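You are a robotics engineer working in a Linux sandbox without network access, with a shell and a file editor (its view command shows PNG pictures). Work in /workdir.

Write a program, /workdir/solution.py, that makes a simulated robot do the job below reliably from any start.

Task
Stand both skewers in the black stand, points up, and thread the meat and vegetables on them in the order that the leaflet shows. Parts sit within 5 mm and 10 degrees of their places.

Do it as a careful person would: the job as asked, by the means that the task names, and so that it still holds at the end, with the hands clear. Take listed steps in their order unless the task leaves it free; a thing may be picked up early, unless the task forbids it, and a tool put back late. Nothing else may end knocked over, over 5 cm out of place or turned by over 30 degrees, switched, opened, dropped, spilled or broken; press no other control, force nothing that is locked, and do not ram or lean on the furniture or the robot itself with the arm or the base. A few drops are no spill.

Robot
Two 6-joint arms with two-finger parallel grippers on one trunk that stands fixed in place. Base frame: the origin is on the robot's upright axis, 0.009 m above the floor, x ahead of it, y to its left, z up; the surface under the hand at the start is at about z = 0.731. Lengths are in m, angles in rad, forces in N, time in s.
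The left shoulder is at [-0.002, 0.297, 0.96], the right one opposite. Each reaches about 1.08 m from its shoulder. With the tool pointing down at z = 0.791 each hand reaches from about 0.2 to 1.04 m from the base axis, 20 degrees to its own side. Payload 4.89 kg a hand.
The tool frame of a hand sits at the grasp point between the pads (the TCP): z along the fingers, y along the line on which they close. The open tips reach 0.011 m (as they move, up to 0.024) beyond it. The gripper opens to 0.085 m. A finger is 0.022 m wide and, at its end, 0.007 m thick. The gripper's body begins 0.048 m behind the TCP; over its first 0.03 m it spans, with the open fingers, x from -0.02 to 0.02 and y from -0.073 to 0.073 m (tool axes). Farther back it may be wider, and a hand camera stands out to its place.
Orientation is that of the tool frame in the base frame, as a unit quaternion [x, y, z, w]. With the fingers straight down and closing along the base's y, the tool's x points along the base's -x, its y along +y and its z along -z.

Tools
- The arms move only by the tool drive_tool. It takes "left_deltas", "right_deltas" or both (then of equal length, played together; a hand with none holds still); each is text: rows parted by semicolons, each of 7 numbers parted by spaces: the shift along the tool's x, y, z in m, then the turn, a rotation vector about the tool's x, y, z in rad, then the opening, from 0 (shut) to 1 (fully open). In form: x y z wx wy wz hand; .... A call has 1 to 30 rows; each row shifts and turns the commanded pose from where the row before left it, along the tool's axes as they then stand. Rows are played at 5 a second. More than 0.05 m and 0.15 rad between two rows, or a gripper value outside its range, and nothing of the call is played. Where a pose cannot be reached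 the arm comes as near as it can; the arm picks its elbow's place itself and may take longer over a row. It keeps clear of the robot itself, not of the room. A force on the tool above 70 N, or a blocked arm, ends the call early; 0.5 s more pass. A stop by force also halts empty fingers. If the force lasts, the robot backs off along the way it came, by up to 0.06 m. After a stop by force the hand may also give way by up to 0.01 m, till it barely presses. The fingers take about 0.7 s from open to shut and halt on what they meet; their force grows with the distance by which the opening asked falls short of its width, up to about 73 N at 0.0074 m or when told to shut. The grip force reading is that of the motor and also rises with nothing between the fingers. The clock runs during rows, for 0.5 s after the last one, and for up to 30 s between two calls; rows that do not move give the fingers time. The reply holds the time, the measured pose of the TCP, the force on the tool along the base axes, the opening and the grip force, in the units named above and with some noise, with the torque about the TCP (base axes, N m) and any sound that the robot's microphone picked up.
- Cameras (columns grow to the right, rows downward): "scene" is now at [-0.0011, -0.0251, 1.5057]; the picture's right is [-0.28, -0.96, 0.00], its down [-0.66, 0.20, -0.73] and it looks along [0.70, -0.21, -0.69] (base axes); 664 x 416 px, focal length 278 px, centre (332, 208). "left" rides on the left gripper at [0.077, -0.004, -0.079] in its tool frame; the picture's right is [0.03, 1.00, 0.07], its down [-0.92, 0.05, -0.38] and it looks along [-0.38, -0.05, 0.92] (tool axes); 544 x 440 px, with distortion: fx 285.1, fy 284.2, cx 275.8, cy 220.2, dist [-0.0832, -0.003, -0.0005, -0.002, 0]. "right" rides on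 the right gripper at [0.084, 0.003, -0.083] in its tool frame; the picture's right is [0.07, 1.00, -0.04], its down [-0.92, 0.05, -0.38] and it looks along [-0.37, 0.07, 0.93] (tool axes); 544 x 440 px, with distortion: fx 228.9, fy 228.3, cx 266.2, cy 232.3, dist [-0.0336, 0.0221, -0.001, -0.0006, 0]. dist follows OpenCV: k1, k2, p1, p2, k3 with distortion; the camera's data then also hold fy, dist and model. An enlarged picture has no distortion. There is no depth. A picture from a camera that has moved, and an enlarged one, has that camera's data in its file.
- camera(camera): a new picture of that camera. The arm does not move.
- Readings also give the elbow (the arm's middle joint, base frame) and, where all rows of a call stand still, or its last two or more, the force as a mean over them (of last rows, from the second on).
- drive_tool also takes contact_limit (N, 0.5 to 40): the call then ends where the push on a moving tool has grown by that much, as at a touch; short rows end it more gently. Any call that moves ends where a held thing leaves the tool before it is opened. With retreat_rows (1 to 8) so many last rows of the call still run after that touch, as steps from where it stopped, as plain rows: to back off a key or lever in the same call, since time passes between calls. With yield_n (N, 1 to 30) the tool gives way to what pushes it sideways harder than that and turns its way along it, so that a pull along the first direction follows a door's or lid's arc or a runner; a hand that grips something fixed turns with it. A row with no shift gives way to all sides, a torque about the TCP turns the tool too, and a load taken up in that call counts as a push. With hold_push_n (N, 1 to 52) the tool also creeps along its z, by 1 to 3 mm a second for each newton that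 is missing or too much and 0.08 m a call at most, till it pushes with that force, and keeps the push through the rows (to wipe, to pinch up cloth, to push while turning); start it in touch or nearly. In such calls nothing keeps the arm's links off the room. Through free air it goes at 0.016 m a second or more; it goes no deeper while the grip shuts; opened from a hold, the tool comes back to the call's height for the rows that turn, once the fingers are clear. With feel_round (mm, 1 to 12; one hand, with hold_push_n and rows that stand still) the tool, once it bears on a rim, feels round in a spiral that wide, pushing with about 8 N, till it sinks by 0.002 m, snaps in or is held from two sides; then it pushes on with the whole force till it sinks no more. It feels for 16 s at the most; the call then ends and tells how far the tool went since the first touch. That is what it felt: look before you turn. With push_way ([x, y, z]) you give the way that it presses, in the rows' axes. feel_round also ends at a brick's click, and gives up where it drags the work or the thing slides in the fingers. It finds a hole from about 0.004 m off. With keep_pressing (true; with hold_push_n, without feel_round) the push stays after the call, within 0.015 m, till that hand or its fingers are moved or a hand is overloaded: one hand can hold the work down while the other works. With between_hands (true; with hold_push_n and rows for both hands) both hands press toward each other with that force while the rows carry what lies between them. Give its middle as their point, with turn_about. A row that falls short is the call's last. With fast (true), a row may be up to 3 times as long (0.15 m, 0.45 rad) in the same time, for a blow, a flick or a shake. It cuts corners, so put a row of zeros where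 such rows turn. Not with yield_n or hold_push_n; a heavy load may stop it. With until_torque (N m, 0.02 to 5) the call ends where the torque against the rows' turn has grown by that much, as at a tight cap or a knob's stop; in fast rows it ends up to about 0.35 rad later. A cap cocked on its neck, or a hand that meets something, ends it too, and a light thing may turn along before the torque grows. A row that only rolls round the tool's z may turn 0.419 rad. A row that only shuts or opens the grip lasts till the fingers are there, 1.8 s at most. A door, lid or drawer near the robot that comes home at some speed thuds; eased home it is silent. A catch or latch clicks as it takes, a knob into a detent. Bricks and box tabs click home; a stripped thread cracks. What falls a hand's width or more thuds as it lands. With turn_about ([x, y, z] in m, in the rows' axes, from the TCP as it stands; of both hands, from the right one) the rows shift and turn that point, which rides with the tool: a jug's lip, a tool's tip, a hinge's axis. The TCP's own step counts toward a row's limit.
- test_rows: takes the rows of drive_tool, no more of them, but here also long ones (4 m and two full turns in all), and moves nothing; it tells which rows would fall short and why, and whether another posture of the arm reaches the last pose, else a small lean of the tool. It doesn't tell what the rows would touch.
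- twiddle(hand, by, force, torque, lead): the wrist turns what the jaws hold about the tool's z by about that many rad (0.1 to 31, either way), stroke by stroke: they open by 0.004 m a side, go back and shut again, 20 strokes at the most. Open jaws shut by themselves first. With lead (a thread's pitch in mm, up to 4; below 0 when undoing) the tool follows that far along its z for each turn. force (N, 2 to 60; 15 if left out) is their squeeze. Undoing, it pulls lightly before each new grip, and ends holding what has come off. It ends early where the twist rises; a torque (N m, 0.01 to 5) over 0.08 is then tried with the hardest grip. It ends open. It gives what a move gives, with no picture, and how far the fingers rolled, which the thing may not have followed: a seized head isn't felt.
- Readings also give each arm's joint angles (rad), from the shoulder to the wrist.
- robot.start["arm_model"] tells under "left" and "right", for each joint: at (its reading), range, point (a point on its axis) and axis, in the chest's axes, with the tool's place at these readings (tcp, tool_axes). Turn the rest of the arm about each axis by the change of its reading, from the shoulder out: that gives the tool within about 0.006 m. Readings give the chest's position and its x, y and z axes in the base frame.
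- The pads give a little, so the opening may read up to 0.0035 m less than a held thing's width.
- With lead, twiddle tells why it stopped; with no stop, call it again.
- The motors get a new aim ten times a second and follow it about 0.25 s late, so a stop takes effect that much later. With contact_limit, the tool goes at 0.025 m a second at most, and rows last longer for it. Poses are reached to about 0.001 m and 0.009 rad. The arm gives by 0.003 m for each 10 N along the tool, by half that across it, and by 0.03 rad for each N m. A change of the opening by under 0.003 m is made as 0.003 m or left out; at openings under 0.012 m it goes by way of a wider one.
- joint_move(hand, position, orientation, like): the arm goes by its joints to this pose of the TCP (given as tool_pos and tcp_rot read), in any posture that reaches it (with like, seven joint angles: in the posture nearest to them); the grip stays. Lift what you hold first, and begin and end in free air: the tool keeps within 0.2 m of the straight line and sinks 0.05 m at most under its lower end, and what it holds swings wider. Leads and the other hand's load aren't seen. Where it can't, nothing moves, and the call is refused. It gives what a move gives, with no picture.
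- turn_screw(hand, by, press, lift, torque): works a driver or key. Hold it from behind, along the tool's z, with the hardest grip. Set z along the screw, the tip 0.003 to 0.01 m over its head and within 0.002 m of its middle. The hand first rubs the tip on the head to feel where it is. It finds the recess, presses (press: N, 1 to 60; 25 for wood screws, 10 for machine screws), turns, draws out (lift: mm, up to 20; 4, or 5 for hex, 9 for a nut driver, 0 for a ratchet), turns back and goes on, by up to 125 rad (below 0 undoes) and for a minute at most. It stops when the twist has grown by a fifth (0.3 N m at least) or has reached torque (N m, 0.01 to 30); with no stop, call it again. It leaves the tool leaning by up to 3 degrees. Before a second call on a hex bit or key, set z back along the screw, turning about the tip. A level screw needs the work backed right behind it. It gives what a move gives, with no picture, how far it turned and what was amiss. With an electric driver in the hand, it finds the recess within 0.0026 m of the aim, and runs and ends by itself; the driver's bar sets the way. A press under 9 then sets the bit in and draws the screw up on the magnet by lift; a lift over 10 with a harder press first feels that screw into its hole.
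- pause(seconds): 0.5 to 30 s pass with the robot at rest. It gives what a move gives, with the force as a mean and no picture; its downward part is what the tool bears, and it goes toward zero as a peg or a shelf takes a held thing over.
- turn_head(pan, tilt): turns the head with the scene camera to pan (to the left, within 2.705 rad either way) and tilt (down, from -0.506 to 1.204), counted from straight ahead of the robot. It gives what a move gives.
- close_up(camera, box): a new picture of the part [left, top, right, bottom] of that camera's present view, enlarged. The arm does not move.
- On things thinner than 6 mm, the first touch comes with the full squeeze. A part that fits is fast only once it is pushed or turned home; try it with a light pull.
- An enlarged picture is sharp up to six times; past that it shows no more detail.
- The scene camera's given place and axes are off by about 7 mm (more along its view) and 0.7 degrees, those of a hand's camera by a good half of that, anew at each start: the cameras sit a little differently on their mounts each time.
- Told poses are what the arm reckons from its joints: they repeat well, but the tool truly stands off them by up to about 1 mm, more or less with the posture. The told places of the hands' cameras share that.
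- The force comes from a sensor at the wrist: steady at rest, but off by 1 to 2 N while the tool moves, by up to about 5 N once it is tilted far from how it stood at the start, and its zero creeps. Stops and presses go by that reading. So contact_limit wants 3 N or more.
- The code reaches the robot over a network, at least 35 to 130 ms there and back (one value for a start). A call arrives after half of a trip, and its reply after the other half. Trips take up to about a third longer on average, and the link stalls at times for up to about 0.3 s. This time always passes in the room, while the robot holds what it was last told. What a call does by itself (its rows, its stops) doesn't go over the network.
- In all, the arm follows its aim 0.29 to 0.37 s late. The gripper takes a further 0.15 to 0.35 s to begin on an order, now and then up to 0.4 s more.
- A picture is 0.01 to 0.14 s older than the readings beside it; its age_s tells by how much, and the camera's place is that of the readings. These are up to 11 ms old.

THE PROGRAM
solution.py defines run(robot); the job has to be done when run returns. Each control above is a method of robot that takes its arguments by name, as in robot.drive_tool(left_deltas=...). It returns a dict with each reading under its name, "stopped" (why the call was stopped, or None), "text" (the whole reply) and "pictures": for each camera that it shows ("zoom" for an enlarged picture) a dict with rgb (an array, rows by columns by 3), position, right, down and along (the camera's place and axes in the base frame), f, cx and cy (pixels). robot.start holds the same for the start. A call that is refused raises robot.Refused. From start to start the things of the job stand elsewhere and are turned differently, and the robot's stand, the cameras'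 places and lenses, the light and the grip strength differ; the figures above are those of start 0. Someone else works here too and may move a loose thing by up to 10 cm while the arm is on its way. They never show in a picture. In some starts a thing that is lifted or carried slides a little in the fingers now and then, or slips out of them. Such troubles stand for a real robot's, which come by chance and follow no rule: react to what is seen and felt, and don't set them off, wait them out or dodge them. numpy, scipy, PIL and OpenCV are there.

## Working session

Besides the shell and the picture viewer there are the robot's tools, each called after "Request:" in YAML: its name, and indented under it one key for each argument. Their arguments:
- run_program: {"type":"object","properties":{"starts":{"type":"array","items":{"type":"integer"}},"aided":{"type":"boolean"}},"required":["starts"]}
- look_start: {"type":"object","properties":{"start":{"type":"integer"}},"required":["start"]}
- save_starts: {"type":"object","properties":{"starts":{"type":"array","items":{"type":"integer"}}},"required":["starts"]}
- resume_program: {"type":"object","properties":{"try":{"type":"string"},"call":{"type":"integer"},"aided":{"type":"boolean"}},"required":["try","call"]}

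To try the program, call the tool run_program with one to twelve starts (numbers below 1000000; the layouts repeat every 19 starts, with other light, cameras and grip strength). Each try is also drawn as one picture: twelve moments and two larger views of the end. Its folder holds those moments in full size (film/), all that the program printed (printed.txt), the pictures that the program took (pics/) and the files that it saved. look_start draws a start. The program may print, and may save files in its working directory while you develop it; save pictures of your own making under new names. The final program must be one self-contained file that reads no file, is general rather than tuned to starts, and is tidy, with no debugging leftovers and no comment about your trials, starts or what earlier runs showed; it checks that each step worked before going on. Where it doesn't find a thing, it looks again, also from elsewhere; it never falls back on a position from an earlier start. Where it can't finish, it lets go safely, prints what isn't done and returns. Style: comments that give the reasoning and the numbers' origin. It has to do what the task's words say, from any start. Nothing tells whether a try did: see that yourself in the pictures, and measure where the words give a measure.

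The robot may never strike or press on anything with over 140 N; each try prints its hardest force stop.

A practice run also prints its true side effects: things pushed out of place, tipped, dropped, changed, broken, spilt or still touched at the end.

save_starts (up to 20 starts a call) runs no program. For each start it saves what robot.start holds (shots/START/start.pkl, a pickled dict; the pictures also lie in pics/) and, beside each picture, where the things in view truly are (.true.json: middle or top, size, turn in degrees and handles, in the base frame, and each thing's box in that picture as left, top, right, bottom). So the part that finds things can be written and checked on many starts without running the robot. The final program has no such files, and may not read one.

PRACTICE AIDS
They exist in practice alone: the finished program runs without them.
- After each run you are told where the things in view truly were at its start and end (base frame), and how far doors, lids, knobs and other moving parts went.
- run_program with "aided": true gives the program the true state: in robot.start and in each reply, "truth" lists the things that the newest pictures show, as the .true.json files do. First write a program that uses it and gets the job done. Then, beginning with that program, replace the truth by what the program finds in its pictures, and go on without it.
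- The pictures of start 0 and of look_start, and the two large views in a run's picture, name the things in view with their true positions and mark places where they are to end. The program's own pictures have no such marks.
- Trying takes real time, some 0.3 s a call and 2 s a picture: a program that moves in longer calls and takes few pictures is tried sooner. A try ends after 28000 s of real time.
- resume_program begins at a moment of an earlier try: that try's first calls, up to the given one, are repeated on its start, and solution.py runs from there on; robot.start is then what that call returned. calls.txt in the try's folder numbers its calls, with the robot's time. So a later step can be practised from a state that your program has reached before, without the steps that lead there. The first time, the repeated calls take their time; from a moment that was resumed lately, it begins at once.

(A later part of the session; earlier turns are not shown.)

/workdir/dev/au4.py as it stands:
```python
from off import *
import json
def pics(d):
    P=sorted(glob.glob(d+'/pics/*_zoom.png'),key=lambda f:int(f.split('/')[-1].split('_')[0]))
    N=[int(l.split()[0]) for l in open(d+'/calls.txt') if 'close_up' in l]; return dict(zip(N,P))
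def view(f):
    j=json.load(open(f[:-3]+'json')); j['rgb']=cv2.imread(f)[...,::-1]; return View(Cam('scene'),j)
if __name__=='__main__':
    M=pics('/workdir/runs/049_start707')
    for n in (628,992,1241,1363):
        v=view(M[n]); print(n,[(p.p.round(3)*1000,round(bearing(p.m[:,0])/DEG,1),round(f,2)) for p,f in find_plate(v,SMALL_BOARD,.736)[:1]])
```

Request:
run_program:
  starts: [1100,1101,1102,1103,1104,1105,1106,1107,1108,1109,1110,1111]

```text
start 1100: the program ran to its end; ended at 1762 s after 1269 calls; force stops 0; side effects: none; picture: runs/061_start1100/film.png
truly, at the start (base frame, m): skewer stand middle [0.888, -0.199, 0.752], turned 96.0 degrees; steel skewer middle [0.689, -0.135, 0.761], turned -172.0 degrees; steel skewer middle [0.74, -0.141, 0.761], turned -178.0 degrees; red onion round middle [0.91, -0.541, 0.752], turned -160.0 degrees; lamb cube middle [0.734, -0.427, 0.758], turned 47.0 degrees; green pepper chunk middle [0.954, 0.062, 0.754], turned -147.0 degrees; lamb cube middle [0.869, 0.11, 0.758], turned -105.0 degrees; small tomato middle [0.913, -0.398, 0.75], turned -155.0 degrees; aubergine round middle [0.777, -0.639, 0.757], turned -19.0 degrees; kofte ball middle [0.663, 0.044, 0.746], turned 164.0 degrees; aubergine round middle [0.66, -0.417, 0.747], turned 39.0 degrees; kofte ball middle [0.889, -0.023, 0.746], turned -3.0 degrees; small tomato middle [0.627, -0.297, 0.75], turned -131.0 degrees; skewer rest middle [0.711, -0.115, 0.749], turned -93.0 degrees; meat board middle [0.875, 0.109, 0.739], turned -78.0 degrees
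truly, at the end (base frame, m): skewer stand middle [0.888, -0.199, 0.752], turned 96.0 degrees; steel skewer middle [0.882, -0.145, 0.856], turned 70.0 degrees; steel skewer middle [0.894, -0.254, 0.856], turned 64.0 degrees; red onion round middle [0.88, -0.145, 0.813], turned -128.0 degrees; lamb cube middle [0.883, -0.145, 0.883], turned 96.0 degrees; green pepper chunk middle [0.882, -0.146, 0.859], turned -175.0 degrees; lamb cube middle [0.882, -0.145, 0.835], turned -85.0 degrees; small tomato middle [0.894, -0.254, 0.921], turned -154.0 degrees; aubergine round middle [0.895, -0.254, 0.868], turned 13.0 degrees; kofte ball middle [0.895, -0.254, 0.893], turned 135.0 degrees; aubergine round middle [0.892, -0.254, 0.818], turned 50.0 degrees; kofte ball middle [0.892, -0.253, 0.843], turned 24.0 degrees; small tomato middle [0.883, -0.145, 0.913], turned -121.0 degrees

start 1101: the program ran to its end; ended at 1675 s after 1168 calls; force stops 0; side effects: none; picture: runs/061_start1101/film.png
truly, at the start (base frame, m): skewer stand middle [0.876, -0.257, 0.753], turned -85.0 degrees; steel skewer middle [0.704, -0.252, 0.762], turned 180.0 degrees; steel skewer middle [0.764, -0.257, 0.762], turned 180.0 degrees; red onion round middle [0.946, -0.704, 0.743], turned 77.0 degrees; lamb cube middle [0.67, -0.015, 0.749], turned 124.0 degrees; green pepper chunk middle [0.992, -0.368, 0.745], turned -9.0 degrees; lamb cube middle [0.772, 0.123, 0.749], turned 170.0 degrees; small tomato middle [0.714, -0.761, 0.751], turned -43.0 degrees; aubergine round middle [0.812, -0.432, 0.758], turned 46.0 degrees; kofte ball middle [0.811, -0.019, 0.757], turned 169.0 degrees; aubergine round middle [0.893, -0.819, 0.748], turned -29.0 degrees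; kofte ball middle [0.706, -0.085, 0.747], turned -27.0 degrees; small tomato middle [0.841, -0.501, 0.761], turned 65.0 degrees; skewer rest middle [0.736, -0.23, 0.75], turned -96.0 degrees; vegetable board middle [0.794, -0.555, 0.74], turned -73.0 degrees
truly, at the end (base frame, m): skewer stand middle [0.876, -0.257, 0.753], turned -85.0 degrees; steel skewer middle [0.871, -0.202, 0.857], turned 66.0 degrees; steel skewer middle [0.881, -0.312, 0.857], turned 60.0 degrees; red onion round middle [0.871, -0.203, 0.814], turned 116.0 degrees; lamb cube middle [0.87, -0.203, 0.836], turned 98.0 degrees; green pepper chunk middle [0.871, -0.203, 0.86], turned 4.0 degrees; lamb cube middle [0.872, -0.202, 0.884], turned -178.0 degrees; small tomato middle [0.872, -0.201, 0.914], turned 7.0 degrees; aubergine round middle [0.88, -0.312, 0.819], turned 50.0 degrees; kofte ball middle [0.882, -0.312, 0.894], turned 144.0 degrees; aubergine round middle [0.881, -0.311, 0.869], turned -4.0 degrees; kofte ball middle [0.881, -0.312, 0.844], turned -82.0 degrees; small tomato middle [0.881, -0.311, 0.922], turned 80.0 degrees

start 1102: the program ran to its end; ended at 1804 s after 1257 calls; force stops 0; side effects: none; picture: runs/061_start1102/film.png
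truly, at the start (base frame, m): skewer stand middle [0.874, -0.188, 0.749], turned -102.0 degrees; steel skewer middle [0.685, -0.169, 0.758], turned 172.0 degrees; steel skewer middle [0.748, -0.176, 0.758], turned -176.0 degrees; red onion round middle [0.916, -0.496, 0.739], turned 24.0 degrees; lamb cube middle [0.781, 0.137, 0.745], turned -162.0 degrees; green pepper chunk middle [0.723, -0.564, 0.751], turned -19.0 degrees; lamb cube middle [0.681, -0.01, 0.745], turned 63.0 degrees; small tomato middle [0.927, -0.651, 0.747], turned -102.0 degrees; aubergine round middle [0.695, -0.513, 0.754], turned -8.0 degrees; kofte ball middle [0.828, -0.004, 0.753], turned 148.0 degrees; aubergine round middle [0.757, -0.352, 0.754], turned 172.0 degrees; kofte ball middle [0.932, -0.028, 0.749], turned -121.0 degrees; small tomato middle [0.919, -0.581, 0.747], turned 91.0 degrees; skewer rest middle [0.719, -0.152, 0.746], turned -103.0 degrees; meat board middle [0.906, 0.083, 0.736], turned -92.0 degrees; vegetable board middle [0.765, -0.457, 0.736], turned -99.0 degrees
truly, at the end (base frame, m): skewer stand middle [0.874, -0.188, 0.749], turned -102.0 degrees; steel skewer middle [0.862, -0.242, 0.853], turned 64.0 degrees; steel skewer middle [0.885, -0.135, 0.853], turned 71.0 degrees; red onion round middle [0.884, -0.134, 0.81], turned 37.0 degrees; lamb cube middle [0.885, -0.135, 0.88], turned 167.0 degrees; green pepper chunk middle [0.885, -0.135, 0.856], turned -101.0 degrees; lamb cube middle [0.886, -0.134, 0.832], turned 78.0 degrees; small tomato middle [0.863, -0.242, 0.918], turned -79.0 degrees; aubergine round middle [0.861, -0.242, 0.865], turned 15.0 degrees; kofte ball middle [0.861, -0.242, 0.84], turned 131.0 degrees; aubergine round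 middle [0.861, -0.242, 0.815], turned 175.0 degrees; kofte ball middle [0.863, -0.242, 0.89], turned -87.0 degrees; small tomato middle [0.886, -0.135, 0.91], turned 114.0 degrees

start 1103: the program ran to its end; ended at 1911 s after 1425 calls; force stops 0; side effects: none; picture: runs/061_start1103/film.png
truly, at the start (base frame, m): skewer stand middle [0.883, -0.041, 0.764], turned 120.0 degrees; steel skewer middle [0.684, -0.044, 0.773], turned -170.0 degrees; steel skewer middle [0.744, -0.039, 0.773], turned -170.0 degrees; red onion round middle [0.92, -0.233, 0.764], turned -29.0 degrees; lamb cube middle [0.655, 0.18, 0.76], turned -22.0 degrees; green pepper chunk middle [1.027, -0.303, 0.756], turned -73.0 degrees; lamb cube middle [0.789, 0.13, 0.764], turned 75.0 degrees; small tomato middle [0.625, -0.119, 0.762], turned -141.0 degrees; aubergine round middle [0.707, -0.299, 0.759], turned -110.0 degrees; kofte ball middle [0.6, 0.043, 0.758], turned 141.0 degrees; aubergine round middle [0.935, -0.397, 0.769], turned -13.0 degrees; kofte ball middle [0.626, 0.262, 0.758], turned -142.0 degrees; small tomato middle [0.82, -0.431, 0.772], turned 3.0 degrees; skewer rest middle [0.712, -0.017, 0.761], turned -85.0 degrees; vegetable board middle [0.874, -0.338, 0.751], turned -89.0 degrees; meat board middle [0.826, 0.25, 0.751], turned -85.0 degrees
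truly, at the end (base frame, m): skewer stand middle [0.883, -0.041, 0.764], turned 120.0 degrees; steel skewer middle [0.855, 0.007, 0.868], turned 80.0 degrees; steel skewer middle [0.911, -0.088, 0.868], turned 69.0 degrees; red onion round middle [0.856, 0.007, 0.825], turned -12.0 degrees; lamb cube middle [0.856, 0.007, 0.847], turned -59.0 degrees; green pepper chunk middle [0.855, 0.006, 0.871], turned -59.0 degrees; lamb cube middle [0.855, 0.005, 0.895], turned -149.0 degrees; small tomato middle [0.855, 0.006, 0.925], turned -146.0 degrees; aubergine round middle [0.912, -0.089, 0.83], turned -94.0 degrees; kofte ball middle [0.912, -0.089, 0.905], turned 128.0 degrees; aubergine round middle [0.912, -0.088, 0.88], turned -28.0 degrees; kofte ball middle [0.912, -0.088, 0.855], turned -167.0 degrees; small tomato middle [0.912, -0.089, 0.933], turned 29.0 degrees

start 1104: the program ran to its end; ended at 1756 s after 1272 calls; force stops 0; side effects: none; picture: runs/061_start1104/film.png
truly, at the start (base frame, m): 
truly, at the end (base frame, m): skewer stand middle [0.844, -0.159, 0.75], turned -78.0 degrees; steel skewer middle [0.856, -0.213, 0.854], turned 66.0 degrees; steel skewer middle [0.833, -0.105, 0.854], turned 72.0 degrees; red onion round middle [0.833, -0.105, 0.811], turned 178.0 degrees; lamb cube middle [0.832, -0.106, 0.88], turned 103.0 degrees; green pepper chunk middle [0.833, -0.104, 0.856], turned -171.0 degrees; lamb cube middle [0.833, -0.105, 0.833], turned 102.0 degrees; small tomato middle [0.857, -0.213, 0.919], turned -110.0 degrees; aubergine round middle [0.857, -0.213, 0.866], turned 120.0 degrees; kofte ball middle [0.856, -0.212, 0.891], turned -23.0 degrees; aubergine round middle [0.855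, -0.214, 0.816], turned 114.0 degrees; kofte ball middle [0.854, -0.214, 0.841], turned 4.0 degrees; small tomato middle [0.835, -0.105, 0.91], turned -14.0 degrees

start 1105: the program ran to its end; ended at 1714 s after 1225 calls; force stops 0; side effects: none; picture: runs/061_start1105/film.png
truly, at the start (base frame, m): skewer stand middle [0.846, -0.235, 0.752], turned -91.0 degrees; steel skewer middle [0.615, -0.226, 0.761], turned 176.0 degrees; steel skewer middle [0.68, -0.218, 0.761], turned -171.0 degrees; red onion round middle [0.754, -0.715, 0.742], turned -170.0 degrees; lamb cube middle [0.708, 0.039, 0.758], turned 9.0 degrees; green pepper chunk middle [0.597, -0.38, 0.744], turned -124.0 degrees; lamb cube middle [0.796, -0.488, 0.758], turned -58.0 degrees; small tomato middle [0.674, -0.488, 0.75], turned -59.0 degrees; aubergine round middle [0.899, -0.535, 0.757], turned 100.0 degrees; kofte ball middle [0.904, -0.051, 0.746], turned -50.0 degrees; aubergine round middle [0.82, -0.402, 0.757], turned 178.0 degrees; kofte ball middle [0.985, 0.135, 0.746], turned 6.0 degrees; small tomato middle [0.695, -0.015, 0.76], turned 25.0 degrees; meat board middle [0.729, 0.033, 0.739], turned -79.0 degrees; skewer rest middle [0.648, -0.195, 0.749], turned -86.0 degrees
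truly, at the end (base frame, m): skewer stand middle [0.846, -0.235, 0.752], turned -91.0 degrees; steel skewer middle [0.847, -0.181, 0.856], turned 68.0 degrees; steel skewer middle [0.844, -0.29, 0.856], turned 61.0 degrees; red onion round middle [0.847, -0.18, 0.813], turned -131.0 degrees; lamb cube middle [0.848, -0.181, 0.883], turned 2.0 degrees; green pepper chunk middle [0.846, -0.18, 0.859], turned -89.0 degrees; lamb cube middle [0.846, -0.18, 0.835], turned -2.0 degrees; small tomato middle [0.847, -0.18, 0.913], turned -30.0 degrees; aubergine round middle [0.843, -0.29, 0.868], turned 124.0 degrees; kofte ball middle [0.843, -0.289, 0.843], turned -66.0 degrees; aubergine round middle [0.843, -0.291, 0.818], turned -169.0 degrees; kofte ball middle [0.845, -0.291, 0.893], turned -25.0 degrees; small tomato middle [0.845, -0.29, 0.921], turned 9.0 degrees

start 1106: the program ran to its end; ended at 1710 s after 1225 calls; force stops 0; side effects: none; picture: runs/061_start1106/film.png
truly, at the start (base frame, m): skewer stand middle [0.855, -0.288, 0.754], turned -103.0 degrees; steel skewer middle [0.648, -0.26, 0.763], turned 167.0 degrees; steel skewer middle [0.695, -0.294, 0.763], turned 159.0 degrees; red onion round middle [0.662, -0.607, 0.744], turned -80.0 degrees; lamb cube middle [0.91, -0.082, 0.76], turned -3.0 degrees; green pepper chunk middle [0.888, -0.679, 0.756], turned -94.0 degrees; lamb cube middle [0.825, -0.08, 0.76], turned 134.0 degrees; small tomato middle [0.837, -0.52, 0.762], turned 141.0 degrees; aubergine round middle [0.92, -0.576, 0.759], turned -17.0 degrees; kofte ball middle [0.78, -0.019, 0.758], turned 29.0 degrees; aubergine round middle [0.732, -0.526, 0.749], turned -8.0 degrees; kofte ball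 middle [0.961, 0.026, 0.748], turned 89.0 degrees; small tomato middle [0.622, -0.541, 0.752], turned -8.0 degrees; skewer rest middle [0.679, -0.258, 0.751], turned -116.0 degrees; meat board middle [0.814, -0.035, 0.741], turned -77.0 degrees
truly, at the end (base frame, m): skewer stand middle [0.855, -0.288, 0.754], turned -103.0 degrees; steel skewer middle [0.868, -0.234, 0.858], turned 65.0 degrees; steel skewer middle [0.842, -0.342, 0.858], turned 58.0 degrees; red onion round middle [0.869, -0.234, 0.815], turned -50.0 degrees; lamb cube middle [0.868, -0.234, 0.885], turned -13.0 degrees; green pepper chunk middle [0.869, -0.234, 0.861], turned -12.0 degrees; lamb cube middle [0.869, -0.234, 0.837], turned 168.0 degrees; small tomato middle [0.843, -0.341, 0.923], turned 158.0 degrees; aubergine round middle [0.842, -0.343, 0.87], turned 20.0 degrees; kofte ball middle [0.841, -0.342, 0.845], turned 9.0 degrees; aubergine round middle [0.842, -0.342, 0.82], turned 8.0 degrees; kofte ball middle [0.841, -0.343, 0.895], turned 65.0 degrees; small tomato middle [0.869, -0.234, 0.915], turned 13.0 degrees

start 1107: the program ran to its end; ended at 2107 s after 1578 calls; force stops 0; side effects: none; picture: runs/061_start1107/film.png
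truly, at the start (base frame, m): skewer stand middle [0.894, -0.078, 0.75], turned -85.0 degrees; steel skewer middle [0.655, -0.106, 0.759], turned 174.0 degrees; steel skewer middle [0.713, -0.118, 0.759], turned 174.0 degrees; red onion round middle [0.753, -0.331, 0.75], turned 161.0 degrees; lamb cube middle [0.92, 0.082, 0.75], turned -19.0 degrees; green pepper chunk middle [0.916, -0.232, 0.742], turned 17.0 degrees; lamb cube middle [0.833, 0.235, 0.756], turned 179.0 degrees; aubergine round middle [0.998, -0.392, 0.745], turned 154.0 degrees; kofte ball middle [0.676, 0.062, 0.744], turned 158.0 degrees; aubergine round middle [0.712, -0.42, 0.745], turned -101.0 degrees; kofte ball middle [0.93, 0.297, 0.744], turned -80.0 degrees; small tomato middle [0.881, -0.456, 0.758], turned -32.0 degrees; skewer rest middle [0.689, -0.088, 0.747], turned -101.0 degrees; vegetable board middle [0.838, -0.385, 0.737], turned -74.0 degrees; meat board middle [0.82, 0.173, 0.737], turned -95.0 degrees
truly, at the end (base frame, m): skewer stand middle [0.894, -0.078, 0.75], turned -85.0 degrees; steel skewer middle [0.899, -0.132, 0.854], turned 71.0 degrees; steel skewer middle [0.89, -0.023, 0.854], turned 74.0 degrees; red onion round middle [0.889, -0.022, 0.81], turned -177.0 degrees; lamb cube middle [0.891, -0.023, 0.88], turned 5.0 degrees; green pepper chunk middle [0.889, -0.022, 0.856], turned 6.0 degrees; lamb cube middle [0.889, -0.023, 0.832], turned -174.0 degrees; small tomato middle [0.891, -0.023, 0.91], turned 116.0 degrees; aubergine round middle [0.898, -0.132, 0.815], turned 179.0 degrees; kofte ball middle [0.9, -0.132, 0.89], turned 143.0 degrees; aubergine round middle [0.9, -0.132, 0.865], turned -77.0 degrees; kofte ball middle [0.9, -0.132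, 0.84], turned -101.0 degrees; small tomato middle [0.9, -0.132, 0.918], turned -7.0 degrees

start 1108: the program ran to its end; ended at 2105 s after 1511 calls; force stops 0; side effects: none; picture: runs/061_start1108/film.png
truly, at the start (base frame, m): skewer stand middle [0.887, -0.127, 0.749], turned 70.0 degrees; steel skewer middle [0.652, -0.164, 0.758], turned 173.0 degrees; steel skewer middle [0.722, -0.178, 0.758], turned 172.0 degrees; red onion round middle [0.781, 0.172, 0.749], turned -88.0 degrees; lamb cube middle [0.979, 0.101, 0.745], turned -101.0 degrees; green pepper chunk middle [0.881, -0.501, 0.751], turned 100.0 degrees; lamb cube middle [0.819, 0.269, 0.745], turned -121.0 degrees; small tomato middle [0.9, -0.648, 0.747], turned -126.0 degrees; aubergine round middle [0.692, -0.64, 0.744], turned 128.0 degrees; kofte ball middle [0.766, -0.403, 0.753], turned -108.0 degrees; aubergine round middle [0.635, -0.334, 0.744], turned 83.0 degrees; kofte ball middle [0.71, 0.022, 0.743], turned -178.0 degrees; small tomato middle [0.959, -0.353, 0.747], turned 165.0 degrees; meat board middle [0.856, 0.126, 0.736], turned -87.0 degrees; skewer rest middle [0.687, -0.147, 0.746], turned -103.0 degrees; vegetable board middle [0.812, -0.454, 0.736], turned -97.0 degrees
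truly, at the end (base frame, m): skewer stand middle [0.887, -0.127, 0.749], turned 70.0 degrees; steel skewer middle [0.905, -0.075, 0.853], turned 75.0 degrees; steel skewer middle [0.868, -0.178, 0.853], turned 68.0 degrees; red onion round middle [0.905, -0.076, 0.81], turned -123.0 degrees; lamb cube middle [0.906, -0.075, 0.831], turned -110.0 degrees; green pepper chunk middle [0.905, -0.075, 0.855], turned 160.0 degrees; lamb cube middle [0.905, -0.074, 0.879], turned 161.0 degrees; small tomato middle [0.906, -0.075, 0.909], turned -111.0 degrees; aubergine round middle [0.868, -0.179, 0.864], turned 153.0 degrees; kofte ball middle [0.869, -0.179, 0.839], turned -103.0 degrees; aubergine round middle [0.867, -0.178, 0.815], turned 78.0 degrees; kofte ball middle [0.87, -0.179, 0.889], turned 158.0 degrees; small tomato middle [0.868, -0.178, 0.917], turned 161.0 degrees

start 1109: the program ran to its end; ended at 1685 s after 1263 calls; force stops 0; side effects: none; picture: runs/061_start1109/film.png
truly, at the start (base frame, m): skewer stand middle [0.935, -0.131, 0.752], turned -98.0 degrees; steel skewer middle [0.68, -0.128, 0.761], turned -160.0 degrees; steel skewer middle [0.738, -0.137, 0.761], turned 180.0 degrees; red onion round middle [0.736, -0.519, 0.742], turned -67.0 degrees; lamb cube middle [0.933, -0.506, 0.758], turned 81.0 degrees; green pepper chunk middle [0.81, -0.223, 0.744], turned 171.0 degrees; lamb cube middle [0.9, 0.233, 0.758], turned -85.0 degrees; small tomato middle [0.733, -0.369, 0.75], turned -119.0 degrees; aubergine round middle [0.919, -0.608, 0.747], turned -46.0 degrees; kofte ball middle [0.769, 0.028, 0.746], turned -150.0 degrees; aubergine round middle [0.85, -0.404, 0.757], turned 18.0 degrees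; kofte ball middle [0.72, 0.107, 0.746], turned 42.0 degrees; small tomato middle [0.823, 0.146, 0.76], turned -29.0 degrees; skewer rest middle [0.704, -0.11, 0.749], turned -88.0 degrees; meat board middle [0.903, 0.155, 0.739], turned -87.0 degrees
truly, at the end (base frame, m): skewer stand middle [0.936, -0.131, 0.752], turned -99.0 degrees; steel skewer middle [0.944, -0.076, 0.856], turned 65.0 degrees; steel skewer middle [0.928, -0.185, 0.856], turned 68.0 degrees; red onion round middle [0.944, -0.076, 0.813], turned -41.0 degrees; lamb cube middle [0.943, -0.076, 0.835], turned 82.0 degrees; green pepper chunk middle [0.943, -0.077, 0.858], turned 166.0 degrees; lamb cube middle [0.944, -0.076, 0.882], turned -97.0 degrees; small tomato middle [0.945, -0.077, 0.912], turned -104.0 degrees; aubergine round middle [0.926, -0.185, 0.867], turned -20.0 degrees; kofte ball middle [0.927, -0.186, 0.843], turned -164.0 degrees; aubergine round middle [0.926, -0.185, 0.818], turned 34.0 degrees; kofte ball middle [0.928, -0.185, 0.892], turned 18.0 degrees; small tomato middle [0.928, -0.185, 0.92], turned -52.0 degrees

start 1110: the program ran to its end; ended at 1788 s after 1287 calls; force stops 0; side effects: none; picture: runs/061_start1110/film.png
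truly, at the start (base frame, m): skewer stand middle [0.857, -0.078, 0.753], turned -88.0 degrees; steel skewer middle [0.689, -0.081, 0.762], turned -174.0 degrees; steel skewer middle [0.752, -0.091, 0.762], turned -173.0 degrees; red onion round middle [0.972, -0.409, 0.743], turned 29.0 degrees; lamb cube middle [0.718, 0.202, 0.749], turned 71.0 degrees; green pepper chunk middle [0.949, -0.206, 0.745], turned -110.0 degrees; lamb cube middle [0.665, 0.1, 0.749], turned -39.0 degrees; small tomato middle [0.656, -0.284, 0.751], turned 116.0 degrees; aubergine round middle [0.86, -0.56, 0.758], turned -149.0 degrees; kofte ball middle [0.888, 0.26, 0.757], turned -100.0 degrees; aubergine round middle [0.832, -0.369, 0.758], turned 94.0 degrees; kofte ball middle [0.831, 0.333, 0.747], turned -19.0 degrees; small tomato middle [0.762, -0.321, 0.761], turned 19.0 degrees; vegetable board middle [0.809, -0.435, 0.74], turned -95.0 degrees; meat board middle [0.891, 0.179, 0.74], turned -90.0 degrees; skewer rest middle [0.713, -0.059, 0.75], turned -94.0 degrees
truly, at the end (base frame, m): skewer stand middle [0.857, -0.078, 0.753], turned -88.0 degrees; steel skewer middle [0.855, -0.023, 0.857], turned 78.0 degrees; steel skewer middle [0.859, -0.133, 0.857], turned 68.0 degrees; red onion round middle [0.854, -0.023, 0.814], turned 66.0 degrees; lamb cube middle [0.856, -0.023, 0.884], turned 95.0 degrees; green pepper chunk middle [0.854, -0.023, 0.86], turned -87.0 degrees; lamb cube middle [0.856, -0.023, 0.836], turned -87.0 degrees; small tomato middle [0.855, -0.023, 0.914], turned 133.0 degrees; aubergine round middle [0.859, -0.133, 0.869], turned -117.0 degrees; kofte ball middle [0.859, -0.132, 0.844], turned -113.0 degrees; aubergine round middle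 [0.858, -0.133, 0.819], turned 146.0 degrees; kofte ball middle [0.86, -0.133, 0.894], turned -32.0 degrees; small tomato middle [0.859, -0.132, 0.922], turned 32.0 degrees

start 1111: the program ran to its end; ended at 1680 s after 1196 calls; force stops 0; side effects: none; picture: runs/061_start1111/film.png
truly, at the start (base frame, m): 
truly, at the end (base frame, m): skewer stand middle [0.836, -0.251, 0.751], turned -86.0 degrees; steel skewer middle [0.833, -0.196, 0.855], turned 65.0 degrees; steel skewer middle [0.841, -0.305, 0.855], turned 60.0 degrees; red onion round middle [0.832, -0.195, 0.812], turned 143.0 degrees; lamb cube middle [0.834, -0.195, 0.881], turned -174.0 degrees; green pepper chunk middle [0.832, -0.197, 0.858], turned 98.0 degrees; lamb cube middle [0.833, -0.197, 0.834], turned -85.0 degrees; small tomato middle [0.833, -0.196, 0.911], turned 70.0 degrees; aubergine round middle [0.84, -0.305, 0.817], turned 42.0 degrees; kofte ball middle [0.839, -0.305, 0.842], turned 54.0 degrees; aubergine round middle [0.84, -0.305, 0.867], turned -104.0 degrees; kofte ball middle [0.842, -0.305, 0.892], turned 156.0 degrees; small tomato middle [0.842, -0.306, 0.92], turned 165.0 degrees
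```

```bash
cd /workdir; ls; cmp solution.py dev/final_13b.py && echo same; wc solution.py; cat dev/au.py; echo ------; cat dev/au5.py
```

```text
dev
pics
runs
shots
solution.py
start0
tmp
same
 1702 11260 87042 solution.py
import glob,re,sys,itertools
for d in sorted(glob.glob('/workdir/runs/049_*')+glob.glob('/workdir/runs/050_*')):
    C=[l.split() for l in open(d+'/calls.txt')]
    s=''.join({'close_up':'c','drive_tool':'d','joint_move':'j','pause':'p','turn_head':'h'}.get(c[3],'?') for c in C)
    extra={' '.join(c[4:]) for c in C if len(c)>4}
    S=[m.start() for m in re.finditer('cccc',s)]
    out=[]
    for a,b in zip(S,S[1:]+[len(s)]):
        seg=s[a:b]; t=re.sub('(d+p+)+','P',seg); 
        after=t[t.index('P'):] if 'P' in t else ''
        out.append('%d:%s'%(a+1,'%dP%d'%(t[:t.index('P')].count('c'),after.count('c')) + ('+P'*(after.count('P')-1)) if after else t.count('c')))
    odd=[o for o in out[:-1] if o.split(':')[1] not in('8P6','10')]
    print(d.split('start')[1],len(S),odd,extra or '')
------
from au4 import *
import re
from multiprocessing import Pool
def f(d):
    try: M=pics(d)
    except Exception: return d,[]
    s=''.join('c' if 'close_up' in l else '.' for l in open(d+'/calls.txt'))
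    S=[m.start()+1 for m in re.finditer('cccc',s)]; O=[]
    if len(S)<3: return d,O
    def at(n):
        v=view(M[n]); t=Table(); t.z=.736; t.note_plates(v,(STAND,REST,LARGE_BOARD,SMALL_BOARD)); return t.plates
    def diff(a,b): return [(nm,((b[p].p-a[p].p)[:2]*1000).round().tolist()) for nm,p in zip(('stand','rest','large','small'),(STAND,REST,LARGE_BOARD,SMALL_BOARD)) if p in a and p in b and apart(a[p].p,b[p].p)>.008]
    if diff(at(S[0]),at(S[-1])):
        A=[at(n) for n in S]
        O=[(n,diff(a,b)) for n,a,b in zip(S[1:],A,A[1:]) if diff(a,b)]
    return d,O
if __name__=='__main__':
    D=sorted(sum((glob.glob('/workdir/runs/%s_*'%x) for x in ('035','036','039','045','047','048','049','050')),[])); print(len(D))
    with Pool(2) as p:
        for d,O in p.imap(f,D):
            if O: print(d[14:],str(O)[:400],flush=True)
```

```bash
cd /workdir
cd dev; sed -e "s#049_\*#061_*#; s#050_\*#062_*#" au.py > au_b.py; python au_b.py; for d in ../runs/061_*; do echo "== $d"; cat $d/printed.txt | head; done; ls ../runs/061_*1100
```

```text
1100 13 [] 
1101 13 [] 
1102 13 [] 
1103 14 ['946:7'] 
1104 13 [] 
1105 13 [] 
1106 13 [] 
1107 15 ['806:7', '820:8P3', '998:22P6'] 
1108 13 [] 
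1109 13 [] 
1110 13 [] 
1111 13 [] 
== ../runs/061_start1100
== ../runs/061_start1101
== ../runs/061_start1102
== ../runs/061_start1103
== ../runs/061_start1104
== ../runs/061_start1105
== ../runs/061_start1106
== ../runs/061_start1107
== ../runs/061_start1108
== ../runs/061_start1109
== ../runs/061_start1110
== ../runs/061_start1111
calls.txt
film
film.png
pics
printed.txt
solution.py
```

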